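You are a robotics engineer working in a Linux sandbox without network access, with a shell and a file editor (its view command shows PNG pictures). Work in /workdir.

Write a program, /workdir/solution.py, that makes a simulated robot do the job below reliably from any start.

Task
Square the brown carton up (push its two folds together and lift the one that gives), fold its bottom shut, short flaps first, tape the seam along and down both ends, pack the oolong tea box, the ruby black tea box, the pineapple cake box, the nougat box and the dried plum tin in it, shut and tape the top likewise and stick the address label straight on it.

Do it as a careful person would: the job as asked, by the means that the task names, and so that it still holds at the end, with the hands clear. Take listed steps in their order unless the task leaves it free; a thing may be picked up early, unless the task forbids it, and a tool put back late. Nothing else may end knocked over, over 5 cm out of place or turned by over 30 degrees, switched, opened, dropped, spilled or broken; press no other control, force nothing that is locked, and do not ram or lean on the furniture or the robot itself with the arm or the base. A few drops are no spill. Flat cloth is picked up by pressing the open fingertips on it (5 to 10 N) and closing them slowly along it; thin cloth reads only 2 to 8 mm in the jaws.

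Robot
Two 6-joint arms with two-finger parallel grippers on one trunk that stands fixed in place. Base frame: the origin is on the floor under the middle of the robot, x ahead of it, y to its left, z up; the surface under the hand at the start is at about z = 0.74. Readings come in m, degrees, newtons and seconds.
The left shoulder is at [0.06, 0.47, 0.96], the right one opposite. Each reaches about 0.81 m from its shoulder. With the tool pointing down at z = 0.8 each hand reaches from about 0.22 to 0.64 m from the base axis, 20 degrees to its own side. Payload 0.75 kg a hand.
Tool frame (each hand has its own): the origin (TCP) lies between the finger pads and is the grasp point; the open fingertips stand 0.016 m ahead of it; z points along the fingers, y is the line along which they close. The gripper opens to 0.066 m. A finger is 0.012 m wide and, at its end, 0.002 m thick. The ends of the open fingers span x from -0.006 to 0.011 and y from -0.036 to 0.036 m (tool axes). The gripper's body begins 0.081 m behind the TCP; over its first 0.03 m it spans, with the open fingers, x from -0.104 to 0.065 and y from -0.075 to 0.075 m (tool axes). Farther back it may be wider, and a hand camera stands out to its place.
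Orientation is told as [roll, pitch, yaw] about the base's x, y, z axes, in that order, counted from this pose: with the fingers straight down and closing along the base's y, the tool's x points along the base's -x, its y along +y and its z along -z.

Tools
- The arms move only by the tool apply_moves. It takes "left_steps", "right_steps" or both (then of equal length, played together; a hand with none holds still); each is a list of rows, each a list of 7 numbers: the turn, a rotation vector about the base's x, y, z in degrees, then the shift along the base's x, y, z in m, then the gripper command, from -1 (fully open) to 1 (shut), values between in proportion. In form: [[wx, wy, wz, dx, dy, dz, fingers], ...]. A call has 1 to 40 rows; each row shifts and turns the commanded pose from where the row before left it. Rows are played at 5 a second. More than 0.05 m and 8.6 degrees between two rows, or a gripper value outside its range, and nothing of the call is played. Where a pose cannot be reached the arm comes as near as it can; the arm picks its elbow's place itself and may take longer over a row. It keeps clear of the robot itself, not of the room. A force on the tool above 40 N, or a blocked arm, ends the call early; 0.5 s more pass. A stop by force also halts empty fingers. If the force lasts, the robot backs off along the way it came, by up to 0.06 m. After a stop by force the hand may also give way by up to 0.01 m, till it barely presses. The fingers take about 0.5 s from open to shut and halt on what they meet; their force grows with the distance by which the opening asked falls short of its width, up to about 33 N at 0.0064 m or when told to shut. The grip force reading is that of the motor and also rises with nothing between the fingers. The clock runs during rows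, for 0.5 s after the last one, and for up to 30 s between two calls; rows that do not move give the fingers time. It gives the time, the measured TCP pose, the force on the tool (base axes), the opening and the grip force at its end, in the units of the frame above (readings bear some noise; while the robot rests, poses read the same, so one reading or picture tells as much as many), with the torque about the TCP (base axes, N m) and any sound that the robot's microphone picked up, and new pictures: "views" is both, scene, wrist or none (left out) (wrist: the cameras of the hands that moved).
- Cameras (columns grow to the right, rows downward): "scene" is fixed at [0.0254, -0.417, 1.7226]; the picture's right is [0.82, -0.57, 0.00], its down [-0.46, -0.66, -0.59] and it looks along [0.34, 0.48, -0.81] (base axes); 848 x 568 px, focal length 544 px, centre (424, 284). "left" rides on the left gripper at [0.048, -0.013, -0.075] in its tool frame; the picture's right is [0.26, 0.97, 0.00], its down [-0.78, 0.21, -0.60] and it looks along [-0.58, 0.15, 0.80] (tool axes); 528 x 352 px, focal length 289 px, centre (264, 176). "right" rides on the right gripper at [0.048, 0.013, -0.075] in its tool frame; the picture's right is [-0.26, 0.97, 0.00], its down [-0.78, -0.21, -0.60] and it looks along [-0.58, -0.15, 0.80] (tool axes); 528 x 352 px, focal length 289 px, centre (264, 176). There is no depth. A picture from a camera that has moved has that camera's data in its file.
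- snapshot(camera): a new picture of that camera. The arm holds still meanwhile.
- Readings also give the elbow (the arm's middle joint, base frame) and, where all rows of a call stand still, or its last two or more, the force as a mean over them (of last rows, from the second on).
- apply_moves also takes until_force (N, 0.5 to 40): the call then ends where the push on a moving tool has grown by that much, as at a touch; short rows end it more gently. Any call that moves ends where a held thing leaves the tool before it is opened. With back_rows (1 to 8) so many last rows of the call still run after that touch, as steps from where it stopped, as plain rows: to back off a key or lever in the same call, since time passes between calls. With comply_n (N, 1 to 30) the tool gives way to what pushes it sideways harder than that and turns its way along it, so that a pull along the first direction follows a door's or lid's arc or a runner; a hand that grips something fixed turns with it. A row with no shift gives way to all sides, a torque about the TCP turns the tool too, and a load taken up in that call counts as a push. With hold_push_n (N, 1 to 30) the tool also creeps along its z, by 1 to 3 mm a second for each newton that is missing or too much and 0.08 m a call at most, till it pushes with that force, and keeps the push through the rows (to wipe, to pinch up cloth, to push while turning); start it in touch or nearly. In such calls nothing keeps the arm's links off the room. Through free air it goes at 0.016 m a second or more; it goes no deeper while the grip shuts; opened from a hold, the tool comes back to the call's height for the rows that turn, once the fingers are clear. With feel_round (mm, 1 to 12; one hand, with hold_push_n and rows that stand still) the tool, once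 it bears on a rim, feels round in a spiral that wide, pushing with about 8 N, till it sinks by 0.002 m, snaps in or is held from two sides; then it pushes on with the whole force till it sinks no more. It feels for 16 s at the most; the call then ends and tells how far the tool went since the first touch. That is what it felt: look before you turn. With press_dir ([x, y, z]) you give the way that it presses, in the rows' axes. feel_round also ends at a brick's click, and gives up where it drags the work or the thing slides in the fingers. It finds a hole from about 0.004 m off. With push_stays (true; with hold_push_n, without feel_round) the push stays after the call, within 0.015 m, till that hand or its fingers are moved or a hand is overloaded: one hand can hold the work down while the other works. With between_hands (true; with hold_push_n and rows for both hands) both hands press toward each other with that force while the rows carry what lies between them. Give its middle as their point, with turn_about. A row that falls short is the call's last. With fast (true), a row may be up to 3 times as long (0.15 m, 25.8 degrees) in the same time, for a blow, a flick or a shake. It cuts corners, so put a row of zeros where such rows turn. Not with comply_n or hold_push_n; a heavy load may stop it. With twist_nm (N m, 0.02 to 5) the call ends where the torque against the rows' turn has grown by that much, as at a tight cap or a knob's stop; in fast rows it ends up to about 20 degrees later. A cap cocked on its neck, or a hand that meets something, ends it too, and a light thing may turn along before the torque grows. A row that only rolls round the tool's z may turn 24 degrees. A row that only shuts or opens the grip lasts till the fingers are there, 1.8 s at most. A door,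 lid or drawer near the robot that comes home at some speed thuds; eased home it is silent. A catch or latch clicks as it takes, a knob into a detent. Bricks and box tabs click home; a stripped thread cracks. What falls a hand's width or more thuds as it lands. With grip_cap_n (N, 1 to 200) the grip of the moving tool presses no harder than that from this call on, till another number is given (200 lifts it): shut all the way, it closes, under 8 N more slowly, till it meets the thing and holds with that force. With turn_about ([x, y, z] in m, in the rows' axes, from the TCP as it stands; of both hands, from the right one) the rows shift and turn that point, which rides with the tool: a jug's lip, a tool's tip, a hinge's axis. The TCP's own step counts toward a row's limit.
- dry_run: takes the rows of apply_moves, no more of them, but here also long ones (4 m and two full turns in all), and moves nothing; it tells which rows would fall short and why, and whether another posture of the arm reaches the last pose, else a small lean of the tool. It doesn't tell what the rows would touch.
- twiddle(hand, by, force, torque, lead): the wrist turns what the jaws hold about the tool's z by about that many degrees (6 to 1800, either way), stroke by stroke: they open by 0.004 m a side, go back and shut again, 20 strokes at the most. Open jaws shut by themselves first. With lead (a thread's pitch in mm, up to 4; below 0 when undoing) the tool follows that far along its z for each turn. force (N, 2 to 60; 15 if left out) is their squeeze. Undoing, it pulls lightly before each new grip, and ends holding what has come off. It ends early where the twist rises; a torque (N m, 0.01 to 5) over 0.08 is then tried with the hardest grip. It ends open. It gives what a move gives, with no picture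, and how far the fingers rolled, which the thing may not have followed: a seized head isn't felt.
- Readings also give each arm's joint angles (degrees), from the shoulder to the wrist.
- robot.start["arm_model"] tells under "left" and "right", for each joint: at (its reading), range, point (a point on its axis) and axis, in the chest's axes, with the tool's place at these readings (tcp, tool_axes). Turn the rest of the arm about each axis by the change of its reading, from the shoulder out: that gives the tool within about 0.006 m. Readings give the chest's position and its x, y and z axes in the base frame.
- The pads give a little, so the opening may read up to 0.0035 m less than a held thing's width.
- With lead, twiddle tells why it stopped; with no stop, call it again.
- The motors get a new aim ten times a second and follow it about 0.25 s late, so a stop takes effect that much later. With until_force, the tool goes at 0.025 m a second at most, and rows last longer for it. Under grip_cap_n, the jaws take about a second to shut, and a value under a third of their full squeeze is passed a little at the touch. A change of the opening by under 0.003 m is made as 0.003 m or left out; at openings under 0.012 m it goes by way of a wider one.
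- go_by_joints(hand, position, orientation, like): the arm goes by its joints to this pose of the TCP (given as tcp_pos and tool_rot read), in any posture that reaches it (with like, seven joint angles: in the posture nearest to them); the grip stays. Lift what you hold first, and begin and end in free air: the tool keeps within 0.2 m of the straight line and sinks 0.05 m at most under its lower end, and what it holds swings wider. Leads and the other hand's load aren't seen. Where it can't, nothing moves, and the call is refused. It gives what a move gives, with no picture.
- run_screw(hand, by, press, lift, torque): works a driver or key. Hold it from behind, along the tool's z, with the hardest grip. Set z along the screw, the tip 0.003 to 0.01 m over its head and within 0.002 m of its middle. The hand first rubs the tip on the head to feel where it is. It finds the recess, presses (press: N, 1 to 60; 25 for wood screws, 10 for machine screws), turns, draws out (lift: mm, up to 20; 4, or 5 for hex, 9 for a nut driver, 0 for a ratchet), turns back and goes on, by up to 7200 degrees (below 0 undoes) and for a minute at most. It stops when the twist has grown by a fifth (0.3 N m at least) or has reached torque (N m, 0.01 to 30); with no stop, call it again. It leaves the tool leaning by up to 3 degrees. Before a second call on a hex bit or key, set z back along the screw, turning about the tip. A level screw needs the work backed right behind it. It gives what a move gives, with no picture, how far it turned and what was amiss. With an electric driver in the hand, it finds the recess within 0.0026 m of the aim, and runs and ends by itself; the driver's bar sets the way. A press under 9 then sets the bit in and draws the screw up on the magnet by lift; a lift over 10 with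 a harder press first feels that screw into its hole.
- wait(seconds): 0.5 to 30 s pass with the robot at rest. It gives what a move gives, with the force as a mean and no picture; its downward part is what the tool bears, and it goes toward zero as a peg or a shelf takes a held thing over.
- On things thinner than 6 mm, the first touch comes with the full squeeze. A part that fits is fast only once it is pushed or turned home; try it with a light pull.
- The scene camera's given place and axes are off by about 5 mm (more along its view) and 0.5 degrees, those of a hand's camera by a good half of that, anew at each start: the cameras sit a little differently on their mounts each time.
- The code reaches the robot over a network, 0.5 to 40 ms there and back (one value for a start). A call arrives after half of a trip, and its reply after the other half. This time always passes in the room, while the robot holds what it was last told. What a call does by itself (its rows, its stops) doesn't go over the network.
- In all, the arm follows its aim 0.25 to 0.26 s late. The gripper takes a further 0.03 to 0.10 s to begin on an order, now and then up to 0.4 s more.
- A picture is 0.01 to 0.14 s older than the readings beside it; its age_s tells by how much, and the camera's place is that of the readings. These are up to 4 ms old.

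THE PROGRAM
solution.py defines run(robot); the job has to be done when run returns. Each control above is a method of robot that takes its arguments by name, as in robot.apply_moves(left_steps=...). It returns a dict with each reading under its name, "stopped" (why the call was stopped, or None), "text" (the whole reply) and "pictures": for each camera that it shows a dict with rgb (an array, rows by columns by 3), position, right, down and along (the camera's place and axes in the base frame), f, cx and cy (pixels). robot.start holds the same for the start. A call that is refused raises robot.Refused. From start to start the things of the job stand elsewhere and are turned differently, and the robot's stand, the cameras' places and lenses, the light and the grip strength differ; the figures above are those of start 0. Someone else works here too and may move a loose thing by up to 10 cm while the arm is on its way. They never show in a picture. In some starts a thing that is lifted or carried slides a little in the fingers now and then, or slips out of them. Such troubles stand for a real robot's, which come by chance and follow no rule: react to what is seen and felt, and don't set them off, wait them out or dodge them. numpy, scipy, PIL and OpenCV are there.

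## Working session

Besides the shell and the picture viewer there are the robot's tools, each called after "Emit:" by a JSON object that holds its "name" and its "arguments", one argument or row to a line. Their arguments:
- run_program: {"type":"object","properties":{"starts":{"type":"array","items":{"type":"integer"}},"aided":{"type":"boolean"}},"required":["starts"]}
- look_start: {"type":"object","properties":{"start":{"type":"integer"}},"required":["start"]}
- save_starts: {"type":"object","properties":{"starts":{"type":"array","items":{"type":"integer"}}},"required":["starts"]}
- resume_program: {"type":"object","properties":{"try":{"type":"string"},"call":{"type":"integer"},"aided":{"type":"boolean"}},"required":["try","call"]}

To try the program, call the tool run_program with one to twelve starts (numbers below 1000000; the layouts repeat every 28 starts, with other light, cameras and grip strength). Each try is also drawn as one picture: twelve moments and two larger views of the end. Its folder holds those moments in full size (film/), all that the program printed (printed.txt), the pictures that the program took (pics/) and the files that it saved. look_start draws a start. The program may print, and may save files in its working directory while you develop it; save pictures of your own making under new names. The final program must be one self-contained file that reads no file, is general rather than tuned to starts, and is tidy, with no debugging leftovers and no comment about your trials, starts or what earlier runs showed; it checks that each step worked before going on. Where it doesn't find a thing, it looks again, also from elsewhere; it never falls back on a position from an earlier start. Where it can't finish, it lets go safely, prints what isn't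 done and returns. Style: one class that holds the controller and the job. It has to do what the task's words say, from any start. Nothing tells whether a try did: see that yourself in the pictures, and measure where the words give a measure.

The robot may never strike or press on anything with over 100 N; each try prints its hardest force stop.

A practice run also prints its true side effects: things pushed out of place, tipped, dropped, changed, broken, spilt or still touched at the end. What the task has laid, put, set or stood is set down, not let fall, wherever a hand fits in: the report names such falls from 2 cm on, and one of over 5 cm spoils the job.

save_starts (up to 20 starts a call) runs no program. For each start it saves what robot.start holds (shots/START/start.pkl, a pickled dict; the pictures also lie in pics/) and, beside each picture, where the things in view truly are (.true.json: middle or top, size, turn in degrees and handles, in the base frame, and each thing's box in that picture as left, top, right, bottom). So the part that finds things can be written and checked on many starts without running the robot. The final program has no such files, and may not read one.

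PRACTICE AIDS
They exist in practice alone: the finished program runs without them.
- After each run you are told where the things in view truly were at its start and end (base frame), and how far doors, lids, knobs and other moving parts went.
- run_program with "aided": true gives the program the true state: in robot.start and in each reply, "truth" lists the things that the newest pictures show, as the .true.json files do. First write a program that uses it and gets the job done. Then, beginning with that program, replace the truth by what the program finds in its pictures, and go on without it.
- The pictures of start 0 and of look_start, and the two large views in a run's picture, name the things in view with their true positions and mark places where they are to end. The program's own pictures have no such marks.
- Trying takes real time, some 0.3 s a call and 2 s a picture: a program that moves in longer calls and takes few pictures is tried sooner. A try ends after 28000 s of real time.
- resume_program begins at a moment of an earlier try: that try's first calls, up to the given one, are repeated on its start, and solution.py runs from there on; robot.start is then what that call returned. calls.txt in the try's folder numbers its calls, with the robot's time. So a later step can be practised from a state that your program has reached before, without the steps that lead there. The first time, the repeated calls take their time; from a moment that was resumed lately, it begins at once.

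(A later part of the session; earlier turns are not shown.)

View /workdir/v/c1.png

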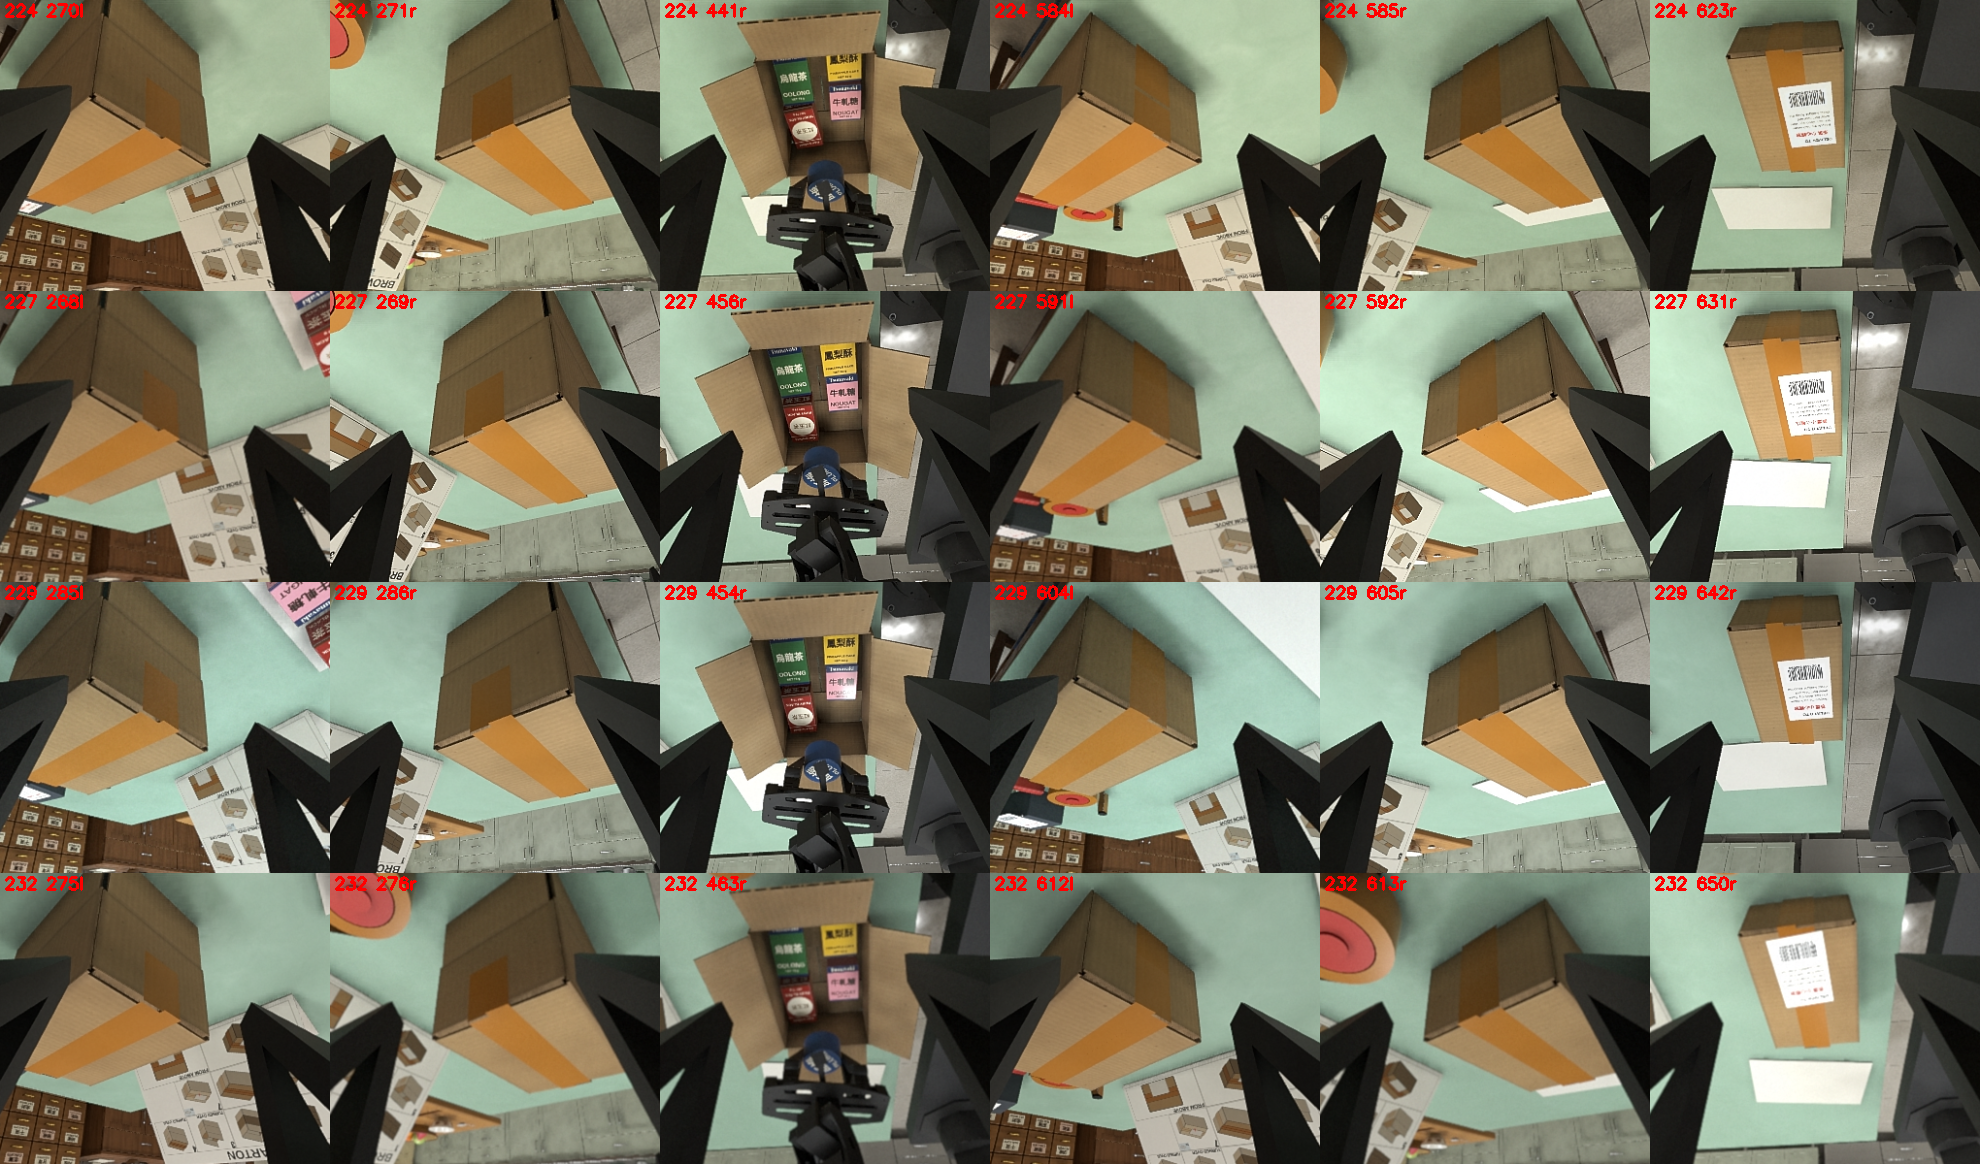

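View /workdir/v/c2.png

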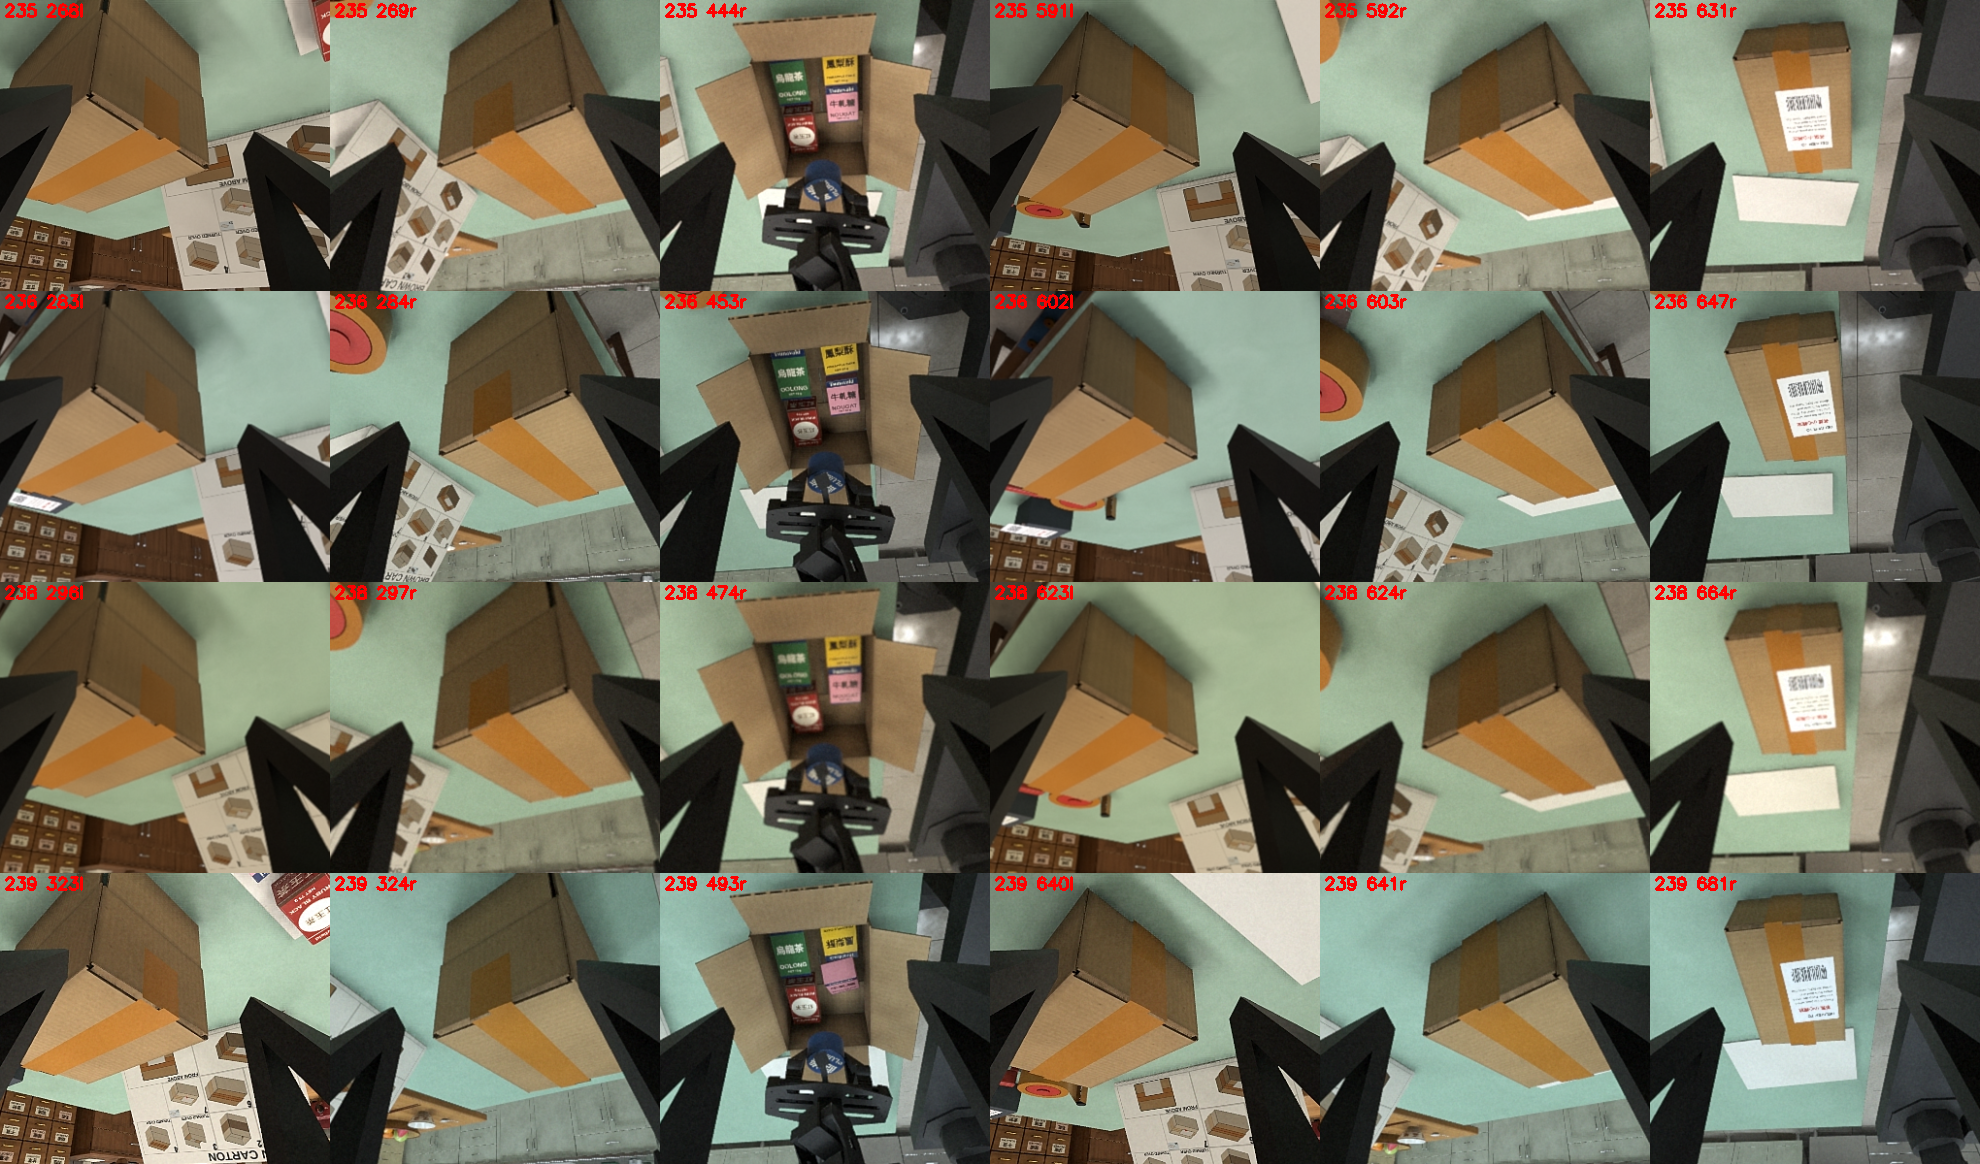

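View /workdir/v/c3.png

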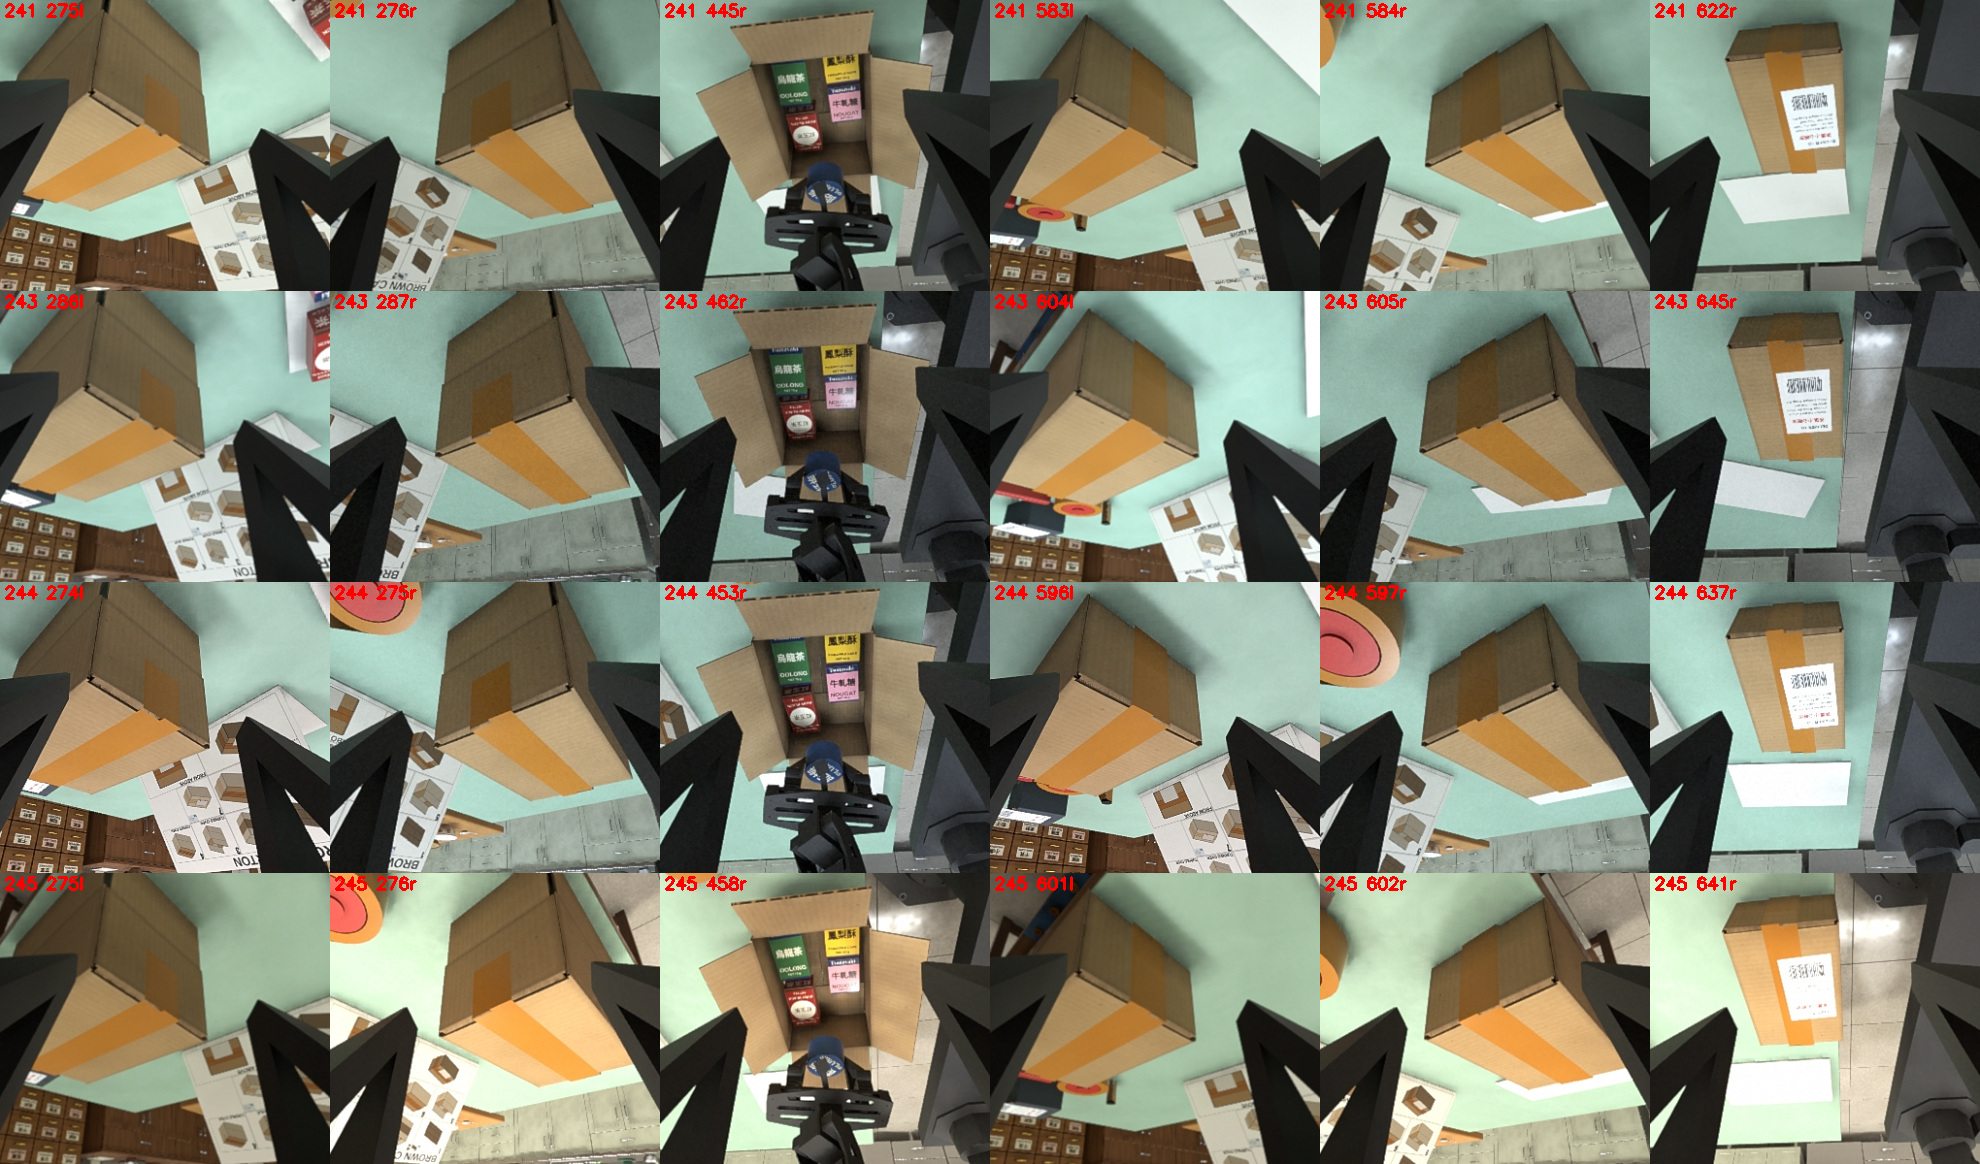

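```bash
cd /workdir && ls runs/111_start239/pics | grep png | sed 's/.png//' | awk -F_ '$1>400 && $1<545' | tr '\n' ' '; sed -n 260,310p src/f_pack.py; python3 - <<'E'
import cv2,glob,numpy as np
ims=[]
d='/workdir/runs/111_start239/pics/'
fs=[f for f in sorted(glob.glob(d+'*_right.png')) if 430<int(f.split('/')[-1][:3])<500][-4:]
for f in fs:
    im=cv2.resize(cv2.imread(f)[20:260,140:380],(480,480),interpolation=cv2.INTER_CUBIC); cv2.putText(im,f[-22:],(5,20),0,0.6,(0,0,255),2); ims.append(im)
d='/workdir/runs/111_start232/pics/'
for n,b in(('616_right',(50,330,120,400)),('621_right',(0,352,90,442)),('634_scene',(150,450,300,600)),('650_right',(0,260,130,390))):
    im=cv2.resize(cv2.imread(d+n+'.png')[b[0]:b[1],b[2]:b[3]],(480,480),interpolation=cv2.INTER_CUBIC); cv2.putText(im,'232 '+n,(5,20),0,0.6,(0,0,255),2); ims.append(im)
cv2.imwrite('/workdir/v/m.png',np.vstack([np.hstack(ims[i:i+4]) for i in (0,4)]))
E
```

```text
408_right 409_scene 418_right 419_scene 422_left 423_scene 426_left 427_scene 438_right 439_scene 448_right 449_scene 452_left 453_scene 456_left 457_scene 466_right 467_scene 476_right 477_scene 480_left 481_scene 484_left 485_scene 493_right 494_scene 532_right 533_scene 536_right 537_scene 540_right 541_scene         if self.label_is_on_feeder():
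            self.load["right"] = None
            raise Trouble("the fingers missed the label")
        self.move(right=path[1], speed=0.05)
        self.settle("right")
        self.move(right=path[2:5], speed=0.03)
        self.move(left=[pressing(0.035, 0.04), pressing(0.035, -0.005)], speed=0.04, dwell=3)
        self.jaws(right=0.012)
        self.load["right"], self.label_place = None, sheet
        self.move(right=path[5:7], speed=0.02)
        self.move(pressing(0.04, 0.04), path[7])

    def rub_label(self):
        """Strokes the label down with trailing fingers, while the left hand holds the carton."""
        def at(x, height):
            return self.label_place @ tip((x, 0, height), bearing(0, 50), -Z)

        stroke = [at(0.047, 0.025), at(0.047, -0.006), at(-0.056, -0.006), at(-0.056, 0.025)]
        self.opening.update(left=OPEN, right=0.028)
        self.travel([self.behind(-0.012, 0.05), self.behind(-0.02, 0)], [at(-0.056, 0.1), *stroke])
        self.move(left=self.behind(-0.02, -0.009), speed=0.04)
        for self.opening["right"] in (0.056, 0.028, 0):
            self.move(right=stroke, speed=0.06)
        self.move(self.behind(0, 0.07), at(-0.056, 0.1))

    def label(self):
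        if self.label_place is None:
            if not self.load["right"]:
                self.take_label()
            self.stick_label()
        self.rub_label()
        views = next(self.looks(self.label_place[:3, 3]))
        self.see_carton(itertools.chain([views], self.looks(self.label_place[:3, 3])), 4)
        found = inverse(self.box) @ self.see_label(itertools.chain([views], self.looks(self.label_place[:3, 3])), self.label_place)
        if abs(yaw_of(found) - 90) > 8 or abs(found[0, 3]) > HALF_WIDTH - 0.034:
            raise Doubt("the label sits askew")
```

View /workdir/v/m.png

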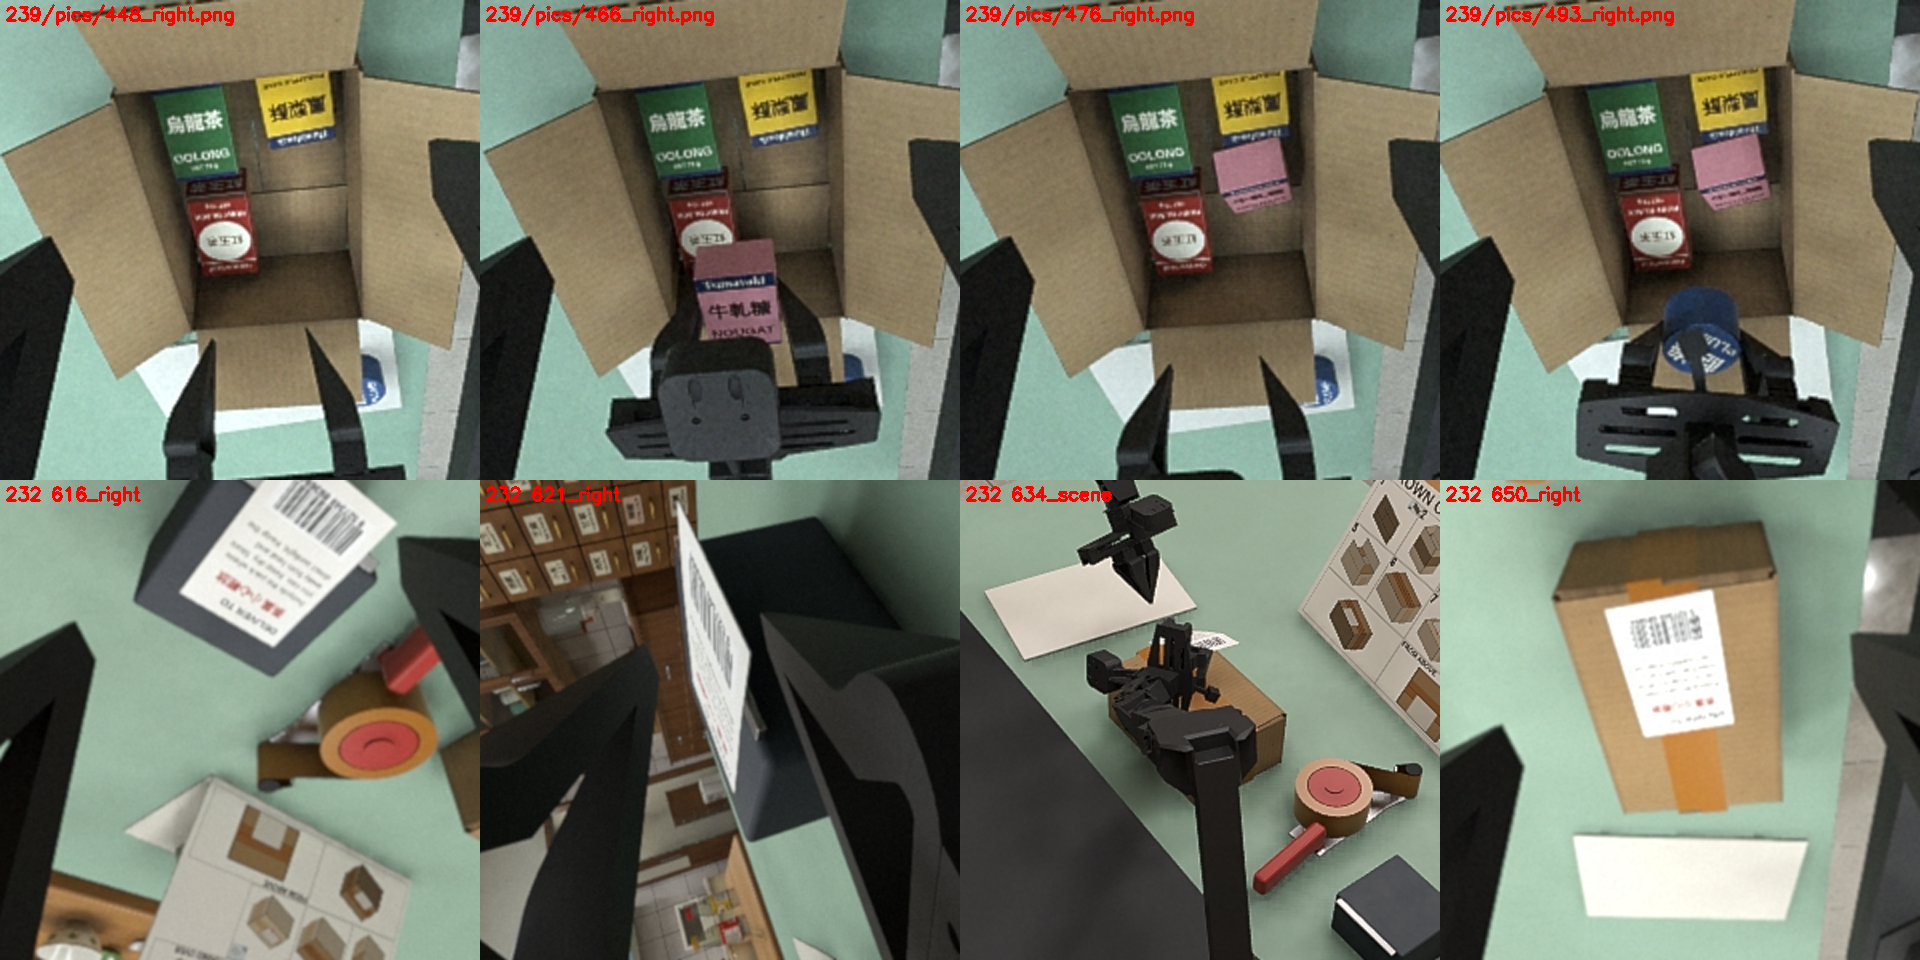

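Emit:
{"name": "run_program", "arguments": {
  "starts": [253,254,256,258,261,265,268,274,275,276,278,279]
}}

```text
start 253: the program ran to its end; ended at 1089 s after 617 calls; force stops 0; side effects: none; picture: runs/112_start253/film.png
truly, at the start (base frame, m): brown carton middle [0.423, 0.102, 0.742], turned -90.0 degrees; oolong tea box middle [0.517, 0.412, 0.766], turned -102.0 degrees; brown carton inside top [0.378, 0.103, 0.818], turned -90.0 degrees; ruby black tea box middle [0.498, 0.32, 0.766], turned -102.0 degrees; pineapple cake box middle [0.406, 0.434, 0.764], turned -102.0 degrees; nougat box middle [0.387, 0.342, 0.764], turned -102.0 degrees; dried plum tin middle [0.302, 0.408, 0.766], turned -102.0 degrees; address label middle [0.444, -0.442, 0.815], turned -74.0 degrees; brown carton back bottom flap middle [0.333, -0.047, 0.751], turned to 0.0 degrees (shut 90.0, open 0.0); brown carton back wall middle [0.422, -0.047, 0.751], turned to 178.0 degrees (shut 90.0, open 0.0); brown carton right bottom flap middle [0.337, -0.082, 0.744], turned to -0.0 degrees (shut 90.0, open 0.0); brown carton right wall middle [0.422, -0.083, 0.744], turned to 2.0 degrees (shut 90.0, open 0.0); brown carton front bottom flap middle [0.334, 0.103, 0.742], turned to 0.0 degrees (shut 90.0, open 0.0); brown carton left bottom flap middle [0.338, 0.138, 0.748], turned to 0.0 degrees (shut 90.0, open 0.0); brown carton left wall middle [0.423, 0.138, 0.748], turned to 2.0 degrees (shut 90.0, open 0.0); brown carton back top flap middle [0.511, -0.048, 0.751], turned to 0.0 degrees (shut 90.0, open 0.0)
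truly, at the end (base frame, m): brown carton middle [0.445, 0.041, 0.792], turned -88.0 degrees; address label middle [0.342, 0.038, 0.845], turned 3.0 degrees; brown carton right top flap middle [0.372, -0.033, 0.839], turned to 90.0 degrees (shut 90.0, open 0.0); brown carton left top flap middle [0.364, 0.114, 0.839], turned to 90.0 degrees (shut 90.0, open 0.0); brown carton back top flap middle [0.329, 0.041, 0.843], turned to 90.3 degrees (shut 90.0, open 0.0); brown carton right wall middle [0.372, -0.071, 0.792], turned to 91.8 degrees (shut 90.0, open 0.0); brown carton front top flap middle [0.406, 0.039, 0.843], turned to 90.1 degrees (shut 90.0, open 0.0); brown carton left wall middle [0.363, 0.152, 0.792], turned to 91.8 degrees (shut 90.0, open 0.0); red tape gun middle [0.408, -0.253, 0.769], turned 15.0 degrees; brown carton back wall middle [0.291, 0.04, 0.792], turned to 88.2 degrees (shut 90.0, open 0.0)
truly, parts that move: brown carton back bottom flap turns from 90 (shut) to 0 (open) degrees: 0 at the start, -7.1 to 90.3 on the way, 90 at the end; brown carton back wall turns from 90 (shut) to 0 (open) degrees: 178 at the start, 45 to 178 on the way, 88.2 at the end; brown carton right bottom flap turns from 90 (shut) to 0 (open) degrees: -0 at the start, -11.2 to 130.7 on the way, 89.7 at the end; brown carton right wall turns from 90 (shut) to 0 (open) degrees: 2 at the start, 2 to 135 on the way, 91.8 at the end; brown carton front bottom flap turns from 90 (shut) to 0 (open) degrees: 0 at the start, -2.5 to 90.3 on the way, 90 at the end; brown carton left bottom flap turns from 90 (shut) to 0 (open) degrees: 0 at the start, -5.4 to 133.9 on the way, 89.7 at the end; brown carton left wall turns from 90 (shut) to 0 (open) degrees: 2 at the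 start, 2 to 135 on the way, 91.8 at the end; brown carton back top flap turns from 90 (shut) to 0 (open) degrees: 0 at the start, -101.8 to 90.3 on the way, 90.3 at the end
The job is done.

start 254: the program ran to its end; ended at 1085 s after 638 calls; force stops 0; side effects: none; picture: runs/112_start254/film.png
truly, at the start (base frame, m): brown carton middle [0.47, 0.155, 0.742], turned -90.0 degrees; oolong tea box middle [0.55, 0.479, 0.766], turned -91.0 degrees; brown carton inside top [0.425, 0.155, 0.818], turned -90.0 degrees; ruby black tea box middle [0.548, 0.385, 0.766], turned -91.0 degrees; pineapple cake box middle [0.437, 0.481, 0.764], turned -91.0 degrees; nougat box middle [0.435, 0.387, 0.764], turned -91.0 degrees; dried plum tin middle [0.339, 0.435, 0.766], turned -91.0 degrees; address label middle [0.437, -0.394, 0.815], turned -74.0 degrees; label feeder middle [0.462, -0.387, 0.777], turned -74.0 degrees; white parts board middle [0.451, 0.434, 0.743], turned -91.0 degrees; brown carton left bottom flap middle [0.385, 0.19, 0.748], turned to 0.0 degrees (shut 90.0, open 0.0); brown carton front bottom flap middle [0.381, 0.155, 0.742], turned to 0.0 degrees (shut 90.0, open 0.0); brown carton left wall middle [0.47, 0.19, 0.748], turned to 2.0 degrees (shut 90.0, open 0.0); red tape gun middle [0.466, -0.219, 0.769], turned 4.0 degrees; brown carton left top flap middle [0.555, 0.19, 0.748], turned to 0.0 degrees (shut 90.0, open 0.0)
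truly, at the end (base frame, m): brown carton middle [0.429, 0.038, 0.792], turned -88.0 degrees; address label middle [0.33, 0.033, 0.845], turned 2.0 degrees; brown carton right top flap middle [0.356, -0.036, 0.839], turned to 90.0 degrees (shut 90.0, open 0.0); brown carton left top flap middle [0.349, 0.112, 0.839], turned to 90.0 degrees (shut 90.0, open 0.0); brown carton back top flap middle [0.314, 0.039, 0.843], turned to 90.3 degrees (shut 90.0, open 0.0); brown carton right wall middle [0.356, -0.074, 0.792], turned to 91.8 degrees (shut 90.0, open 0.0); brown carton front top flap middle [0.391, 0.037, 0.843], turned to 90.0 degrees (shut 90.0, open 0.0); brown carton left wall middle [0.349, 0.15, 0.792], turned to 91.8 degrees (shut 90.0, open 0.0); brown carton back wall middle [0.276, 0.038, 0.792], turned to 88.2 degrees (shut 90.0, open 0.0); red tape gun middle [0.464, -0.21, 0.769], turned 10.0 degrees
truly, parts that move: brown carton left bottom flap turns from 90 (shut) to 0 (open) degrees: 0 at the start, -4.8 to 133.7 on the way, 89.7 at the end; brown carton front bottom flap turns from 90 (shut) to 0 (open) degrees: 0 at the start, -0.6 to 90.3 on the way, 90 at the end; brown carton left wall turns from 90 (shut) to 0 (open) degrees: 2 at the start, 2 to 135 on the way, 91.8 at the end; brown carton left top flap turns from 90 (shut) to 0 (open) degrees: 0 at the start, -99.3 to 134.1 on the way, 90 at the end; brown carton right bottom flap turns from 90 (shut) to 0 (open) degrees: -0 at the start, -6.3 to 131 on the way, 89.7 at the end; brown carton back bottom flap turns from 90 (shut) to 0 (open) degrees: 0 at the start, -7.5 to 90.3 on the way, 90 at the end; brown carton right wall turns from 90 (shut) to 0 (open) degrees: 2 at the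 start, 2 to 135 on the way, 91.8 at the end; brown carton front top flap turns from 90 (shut) to 0 (open) degrees: 0 at the start, -95.9 to 90.3 on the way, 90 at the end
trying again: stopped in row 8 (left hand): the held thing left the tool; the commanded pose is now the measured one
trying again: stopped in row 5 (left hand): the held thing left the tool; the commanded pose is now the measured one
The job is done.

start 256: the program ran to its end; ended at 1134 s after 648 calls; force stops 0; side effects: none; picture: runs/112_start256/film.png
truly, at the start (base frame, m): brown carton middle [0.47, 0.005, 0.742], turned -90.0 degrees; oolong tea box middle [0.558, 0.325, 0.766], turned -77.0 degrees; brown carton inside top [0.425, 0.005, 0.818], turned -90.0 degrees; ruby black tea box middle [0.578, 0.233, 0.766], turned -77.0 degrees; pineapple cake box middle [0.447, 0.3, 0.764], turned -77.0 degrees; nougat box middle [0.468, 0.208, 0.764], turned -77.0 degrees; address label middle [0.474, -0.527, 0.815], turned -101.0 degrees; brown carton back bottom flap middle [0.381, -0.145, 0.751], turned to 0.0 degrees (shut 90.0, open 0.0); brown carton front bottom flap middle [0.381, 0.005, 0.742], turned to 0.0 degrees (shut 90.0, open 0.0); brown carton left bottom flap middle [0.385, 0.04, 0.748], turned to 0.0 degrees (shut 90.0, open 0.0); white parts board middle [0.472, 0.258, 0.743], turned -77.0 degrees; brown carton back wall middle [0.47, -0.145, 0.751], turned to 178.0 degrees (shut 90.0, open 0.0); brown carton left wall middle [0.47, 0.04, 0.748], turned to 2.0 degrees (shut 90.0, open 0.0); brown carton back top flap middle [0.559, -0.145, 0.751], turned to 0.0 degrees (shut 90.0, open 0.0); brown carton front top flap middle [0.559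, 0.005, 0.742], turned to 0.0 degrees (shut 90.0, open 0.0); brown carton left top flap middle [0.555, 0.04, 0.748], turned to 0.0 degrees (shut 90.0, open 0.0)
truly, at the end (base frame, m): brown carton middle [0.452, 0.01, 0.792], turned -88.0 degrees; address label middle [0.357, 0.003, 0.845], turned 3.0 degrees; brown carton right top flap middle [0.378, -0.063, 0.839], turned to 90.0 degrees (shut 90.0, open 0.0); brown carton left top flap middle [0.371, 0.084, 0.839], turned to 90.0 degrees (shut 90.0, open 0.0); brown carton back top flap middle [0.336, 0.012, 0.843], turned to 90.3 degrees (shut 90.0, open 0.0); brown carton right wall middle [0.378, -0.101, 0.792], turned to 91.9 degrees (shut 90.0, open 0.0); brown carton front top flap middle [0.413, 0.009, 0.843], turned to 90.2 degrees (shut 90.0, open 0.0); brown carton left wall middle [0.372, 0.122, 0.792], turned to 91.9 degrees (shut 90.0, open 0.0); brown carton back wall middle [0.298, 0.011, 0.792], turned to 88.1 degrees (shut 90.0, open 0.0); red tape gun middle [0.464, -0.345, 0.769], turned 12.0 degrees
truly, parts that move: brown carton back bottom flap turns from 90 (shut) to 0 (open) degrees: 0 at the start, -7.8 to 90.3 on the way, 90 at the end; brown carton front bottom flap turns from 90 (shut) to 0 (open) degrees: 0 at the start, -1.1 to 90.3 on the way, 90 at the end; brown carton left bottom flap turns from 90 (shut) to 0 (open) degrees: 0 at the start, -7 to 134 on the way, 89.7 at the end; brown carton back wall turns from 90 (shut) to 0 (open) degrees: 178 at the start, 45 to 178 on the way, 88.1 at the end; brown carton left wall turns from 90 (shut) to 0 (open) degrees: 2 at the start, 2 to 135 on the way, 91.9 at the end; brown carton back top flap turns from 90 (shut) to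 0 (open) degrees: 0 at the start, -105.3 to 90.3 on the way, 90.3 at the end; brown carton front top flap turns from 90 (shut) to 0 (open) degrees: 0 at the start, -99.4 to 90.3 on the way, 90.2 at the end; brown carton left top flap turns from 90 (shut) to 0 (open) degrees: 0 at the start, -101.5 to 133.7 on the way, 90 at the end
trying again: the right hand is out of reach
The job is done.

start 258: the program ran to its end; ended at 1126 s after 658 calls; force stops 0; side effects: none; picture: runs/112_start258/film.png
truly, at the start (base frame, m): brown carton middle [0.47, 0.005, 0.742], turned -90.0 degrees; oolong tea box middle [0.559, 0.295, 0.766], turned -102.0 degrees; brown carton inside top [0.425, 0.005, 0.818], turned -90.0 degrees; ruby black tea box middle [0.539, 0.203, 0.766], turned -102.0 degrees; pineapple cake box middle [0.449, 0.319, 0.764], turned -102.0 degrees; nougat box middle [0.429, 0.227, 0.764], turned -102.0 degrees; address label middle [0.396, -0.529, 0.815], turned -98.0 degrees; brown carton back bottom flap middle [0.381, -0.145, 0.751], turned to 0.0 degrees (shut 90.0, open 0.0); white parts board middle [0.453, 0.27, 0.743], turned -102.0 degrees; brown carton right bottom flap middle [0.385, -0.18, 0.744], turned to -0.0 degrees (shut 90.0, open 0.0); brown carton back wall middle [0.47, -0.145, 0.751], turned to 178.0 degrees (shut 90.0, open 0.0); brown carton front bottom flap middle [0.381, 0.005, 0.742], turned to 0.0 degrees (shut 90.0, open 0.0); brown carton right wall middle [0.47, -0.18, 0.744], turned to 2.0 degrees (shut 90.0, open 0.0); brown carton left bottom flap middle [0.385, 0.04, 0.748], turned to 0.0 degrees (shut 90.0, open 0.0); brown carton left wall middle [0.47, 0.04, 0.748], turned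 to 2.0 degrees (shut 90.0, open 0.0); brown carton back top flap middle [0.559, -0.145, 0.751], turned to 0.0 degrees (shut 90.0, open 0.0)
truly, at the end (base frame, m): brown carton middle [0.437, 0.007, 0.792], turned -88.0 degrees; address label middle [0.34, 0.004, 0.845], turned 3.0 degrees; brown carton right top flap middle [0.364, -0.067, 0.839], turned to 89.9 degrees (shut 90.0, open 0.0); brown carton left top flap middle [0.355, 0.08, 0.839], turned to 89.9 degrees (shut 90.0, open 0.0); brown carton back top flap middle [0.321, 0.007, 0.843], turned to 90.2 degrees (shut 90.0, open 0.0); brown carton right wall middle [0.365, -0.105, 0.792], turned to 91.8 degrees (shut 90.0, open 0.0); brown carton front top flap middle [0.399, 0.006, 0.843], turned to 90.0 degrees (shut 90.0, open 0.0); brown carton left wall middle [0.355, 0.118, 0.792], turned to 91.8 degrees (shut 90.0, open 0.0); brown carton back wall middle [0.283, 0.005, 0.792], turned to 88.2 degrees (shut 90.0, open 0.0); red tape gun middle [0.487, -0.359, 0.769], turned 7.0 degrees
truly, parts that move: brown carton back bottom flap turns from 90 (shut) to 0 (open) degrees: 0 at the start, -8 to 90.3 on the way, 90 at the end; brown carton right bottom flap turns from 90 (shut) to 0 (open) degrees: -0 at the start, -3.5 to 126.7 on the way, 89.7 at the end; brown carton back wall turns from 90 (shut) to 0 (open) degrees: 178 at the start, 45 to 178 on the way, 88.2 at the end; brown carton front bottom flap turns from 90 (shut) to 0 (open) degrees: 0 at the start, -0.1 to 90.3 on the way, 90 at the end; brown carton right wall turns from 90 (shut) to 0 (open) degrees: 2 at the start, 2 to 135 on the way, 91.8 at the end; brown carton left bottom flap turns from 90 (shut) to 0 (open) degrees: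 0 at the start, -6.6 to 133.5 on the way, 89.7 at the end; brown carton left wall turns from 90 (shut) to 0 (open) degrees: 2 at the start, 2 to 135 on the way, 91.8 at the end; brown carton back top flap turns from 90 (shut) to 0 (open) degrees: 0 at the start, -100.5 to 90.3 on the way, 90.2 at the end
trying again: the tape does not take on the carton's end
The job is done.

start 261: the program ran to its end; ended at 1044 s after 587 calls; force stops 0; side effects: none; picture: runs/112_start261/film.png
truly, at the start (base frame, m): brown carton middle [0.52, 0.155, 0.742], turned -90.0 degrees; oolong tea box middle [0.586, 0.482, 0.766], turned -75.0 degrees; ruby black tea box middle [0.61, 0.392, 0.766], turned -75.0 degrees; pineapple cake box middle [0.477, 0.454, 0.764], turned -75.0 degrees; nougat box middle [0.501, 0.363, 0.764], turned -75.0 degrees; dried plum tin middle [0.395, 0.384, 0.766], turned -75.0 degrees; address label middle [0.525, -0.394, 0.815], turned -80.0 degrees; brown carton back bottom flap middle [0.431, 0.005, 0.751], turned to 0.0 degrees (shut 90.0, open 0.0); brown carton front bottom flap middle [0.431, 0.155, 0.742], turned to 0.0 degrees (shut 90.0, open 0.0); brown carton left bottom flap middle [0.435, 0.19, 0.748], turned to 0.0 degrees (shut 90.0, open 0.0); brown carton back wall middle [0.52, 0.005, 0.751], turned to 178.0 degrees (shut 90.0, open 0.0); white parts board middle [0.503, 0.412, 0.743], turned -75.0 degrees; brown carton left wall middle [0.52, 0.19, 0.748], turned to 2.0 degrees (shut 90.0, open 0.0); brown carton back top flap middle [0.609, 0.005, 0.751], turned to 0.0 degrees (shut 90.0, open 0.0); red tape gun middle [0.539, -0.214, 0.769], turned 5.0 degrees; brown carton front top flap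 middle [0.609, 0.155, 0.742], turned to 0.0 degrees (shut 90.0, open 0.0)
truly, at the end (base frame, m): brown carton middle [0.476, 0.039, 0.792], turned -88.0 degrees; address label middle [0.372, 0.035, 0.845], turned 3.0 degrees; brown carton right top flap middle [0.402, -0.034, 0.839], turned to 90.0 degrees (shut 90.0, open 0.0); brown carton left top flap middle [0.396, 0.114, 0.839], turned to 90.0 degrees (shut 90.0, open 0.0); brown carton back top flap middle [0.36, 0.041, 0.843], turned to 90.3 degrees (shut 90.0, open 0.0); brown carton right wall middle [0.402, -0.072, 0.792], turned to 91.8 degrees (shut 90.0, open 0.0); brown carton front top flap middle [0.438, 0.038, 0.843], turned to 90.1 degrees (shut 90.0, open 0.0); brown carton left wall middle [0.396, 0.152, 0.792], turned to 91.8 degrees (shut 90.0, open 0.0); brown carton back wall middle [0.322, 0.04, 0.792], turned to 88.2 degrees (shut 90.0, open 0.0); red tape gun middle [0.529, -0.206, 0.769], turned 10.0 degrees
truly, parts that move: brown carton back bottom flap turns from 90 (shut) to 0 (open) degrees: 0 at the start, -7.7 to 90.3 on the way, 90 at the end; brown carton front bottom flap turns from 90 (shut) to 0 (open) degrees: 0 at the start, -0.3 to 90.3 on the way, 90 at the end; brown carton left bottom flap turns from 90 (shut) to 0 (open) degrees: 0 at the start, -5.7 to 133.8 on the way, 89.7 at the end; brown carton back wall turns from 90 (shut) to 0 (open) degrees: 178 at the start, 45 to 178 on the way, 88.2 at the end; brown carton left wall turns from 90 (shut) to 0 (open) degrees: 2 at the start, 2 to 135 on the way, 91.8 at the end; brown carton back top flap turns from 90 (shut) to 0 (open) degrees: 0 at the start, -100.1 to 90.3 on the way, 90.3 at the end; brown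 carton front top flap turns from 90 (shut) to 0 (open) degrees: 0 at the start, -95.6 to 90.3 on the way, 90.1 at the end; brown carton right bottom flap turns from 90 (shut) to 0 (open) degrees: -0 at the start, -4.8 to 133.6 on the way, 89.7 at the end
The job is done.

start 265: the program ran to its end; ended at 1060 s after 599 calls; force stops 0; side effects: none; picture: runs/112_start265/film.png
truly, at the start (base frame, m): brown carton middle [0.42, 0.155, 0.742], turned -90.0 degrees; oolong tea box middle [0.52, 0.432, 0.766], turned -98.0 degrees; brown carton inside top [0.375, 0.155, 0.818], turned -90.0 degrees; ruby black tea box middle [0.507, 0.339, 0.766], turned -98.0 degrees; pineapple cake box middle [0.408, 0.447, 0.764], turned -98.0 degrees; nougat box middle [0.395, 0.354, 0.764], turned -98.0 degrees; dried plum tin middle [0.305, 0.413, 0.766], turned -98.0 degrees; address label middle [0.434, -0.383, 0.815], turned -99.0 degrees; label feeder middle [0.459, -0.387, 0.777], turned -99.0 degrees; white parts board middle [0.416, 0.398, 0.743], turned -98.0 degrees; red tape gun middle [0.42, -0.21, 0.769], turned 10.0 degrees; brown carton left bottom flap middle [0.335, 0.19, 0.748], turned to 0.0 degrees (shut 90.0, open 0.0); brown carton left wall middle [0.42, 0.19, 0.748], turned to 2.0 degrees (shut 90.0, open 0.0); brown carton front bottom flap middle [0.331, 0.155, 0.742], turned to 0.0 degrees (shut 90.0, open 0.0); brown carton left top flap middle [0.505, 0.19, 0.748], turned to 0.0 degrees (shut 90.0, open 0.0); brown carton front top flap middle [0.509, 0.155, 0.742], turned to 0.0 degrees (shut 90.0, open 0.0)
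truly, at the end (base frame, m): brown carton middle [0.445, 0.042, 0.792], turned -87.0 degrees; address label middle [0.344, 0.04, 0.845], turned 3.0 degrees; brown carton right top flap middle [0.373, -0.033, 0.839], turned to 90.0 degrees (shut 90.0, open 0.0); brown carton left top flap middle [0.364, 0.115, 0.839], turned to 90.0 degrees (shut 90.0, open 0.0); brown carton back top flap middle [0.33, 0.042, 0.843], turned to 90.3 degrees (shut 90.0, open 0.0); brown carton right wall middle [0.373, -0.071, 0.792], turned to 92.0 degrees (shut 90.0, open 0.0); brown carton front top flap middle [0.407, 0.04, 0.843], turned to 90.1 degrees (shut 90.0, open 0.0); brown carton left wall middle [0.363, 0.153, 0.792], turned to 92.0 degrees (shut 90.0, open 0.0); red tape gun middle [0.409, -0.199, 0.769], turned 16.0 degrees; brown carton back wall middle [0.291, 0.04, 0.792], turned to 88.0 degrees (shut 90.0, open 0.0)
truly, parts that move: brown carton left bottom flap turns from 90 (shut) to 0 (open) degrees: 0 at the start, -1.5 to 132.1 on the way, 89.7 at the end; brown carton left wall turns from 90 (shut) to 0 (open) degrees: 2 at the start, 2 to 135 on the way, 92 at the end; brown carton front bottom flap turns from 90 (shut) to 0 (open) degrees: 0 at the start, -2.1 to 90.3 on the way, 90 at the end; brown carton left top flap turns from 90 (shut) to 0 (open) degrees: 0 at the start, -101.1 to 133.2 on the way, 90 at the end; brown carton front top flap turns from 90 (shut) to 0 (open) degrees: 0 at the start, -102.5 to 90.3 on the way, 90.1 at the end; brown carton right bottom flap turns from 90 (shut) to 0 (open) degrees: -0 at the start, -3.9 to 133.2 on the way, 89.7 at the end; brown carton back bottom flap turns from 90 (shut) to 0 (open) degrees: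 0 at the start, -7.3 to 90.1 on the way, 90 at the end; brown carton right wall turns from 90 (shut) to 0 (open) degrees: 2 at the start, 2 to 135 on the way, 92 at the end
The job is done.

start 268: the program ran to its end; ended at 1070 s after 597 calls; force stops 0; side effects: none; picture: runs/112_start268/film.png
truly, at the start (base frame, m): brown carton middle [0.42, 0.205, 0.742], turned -90.0 degrees; oolong tea box middle [0.534, 0.521, 0.766], turned -93.0 degrees; brown carton inside top [0.375, 0.205, 0.818], turned -90.0 degrees; ruby black tea box middle [0.529, 0.427, 0.766], turned -93.0 degrees; pineapple cake box middle [0.421, 0.527, 0.764], turned -93.0 degrees; nougat box middle [0.417, 0.433, 0.764], turned -93.0 degrees; dried plum tin middle [0.322, 0.485, 0.766], turned -93.0 degrees; address label middle [0.362, -0.33, 0.815], turned -103.0 degrees; brown carton back bottom flap middle [0.331, 0.055, 0.751], turned to 0.0 degrees (shut 90.0, open 0.0); brown carton right bottom flap middle [0.335, 0.02, 0.744], turned to -0.0 degrees (shut 90.0, open 0.0); brown carton back wall middle [0.42, 0.055, 0.751], turned to 178.0 degrees (shut 90.0, open 0.0); brown carton right wall middle [0.42, 0.02, 0.744], turned to 2.0 degrees (shut 90.0, open 0.0); brown carton front bottom flap middle [0.331, 0.205, 0.742], turned to 0.0 degrees (shut 90.0, open 0.0); brown carton left bottom flap middle [0.335, 0.24, 0.748], turned to 0.0 degrees (shut 90.0, open 0.0); brown carton back top flap middle [0.509, 0.055, 0.751], turned to 0.0 degrees (shut 90.0, open 0.0); red tape gun middle [0.423, -0.159, 0.769], turned 2.0 degrees
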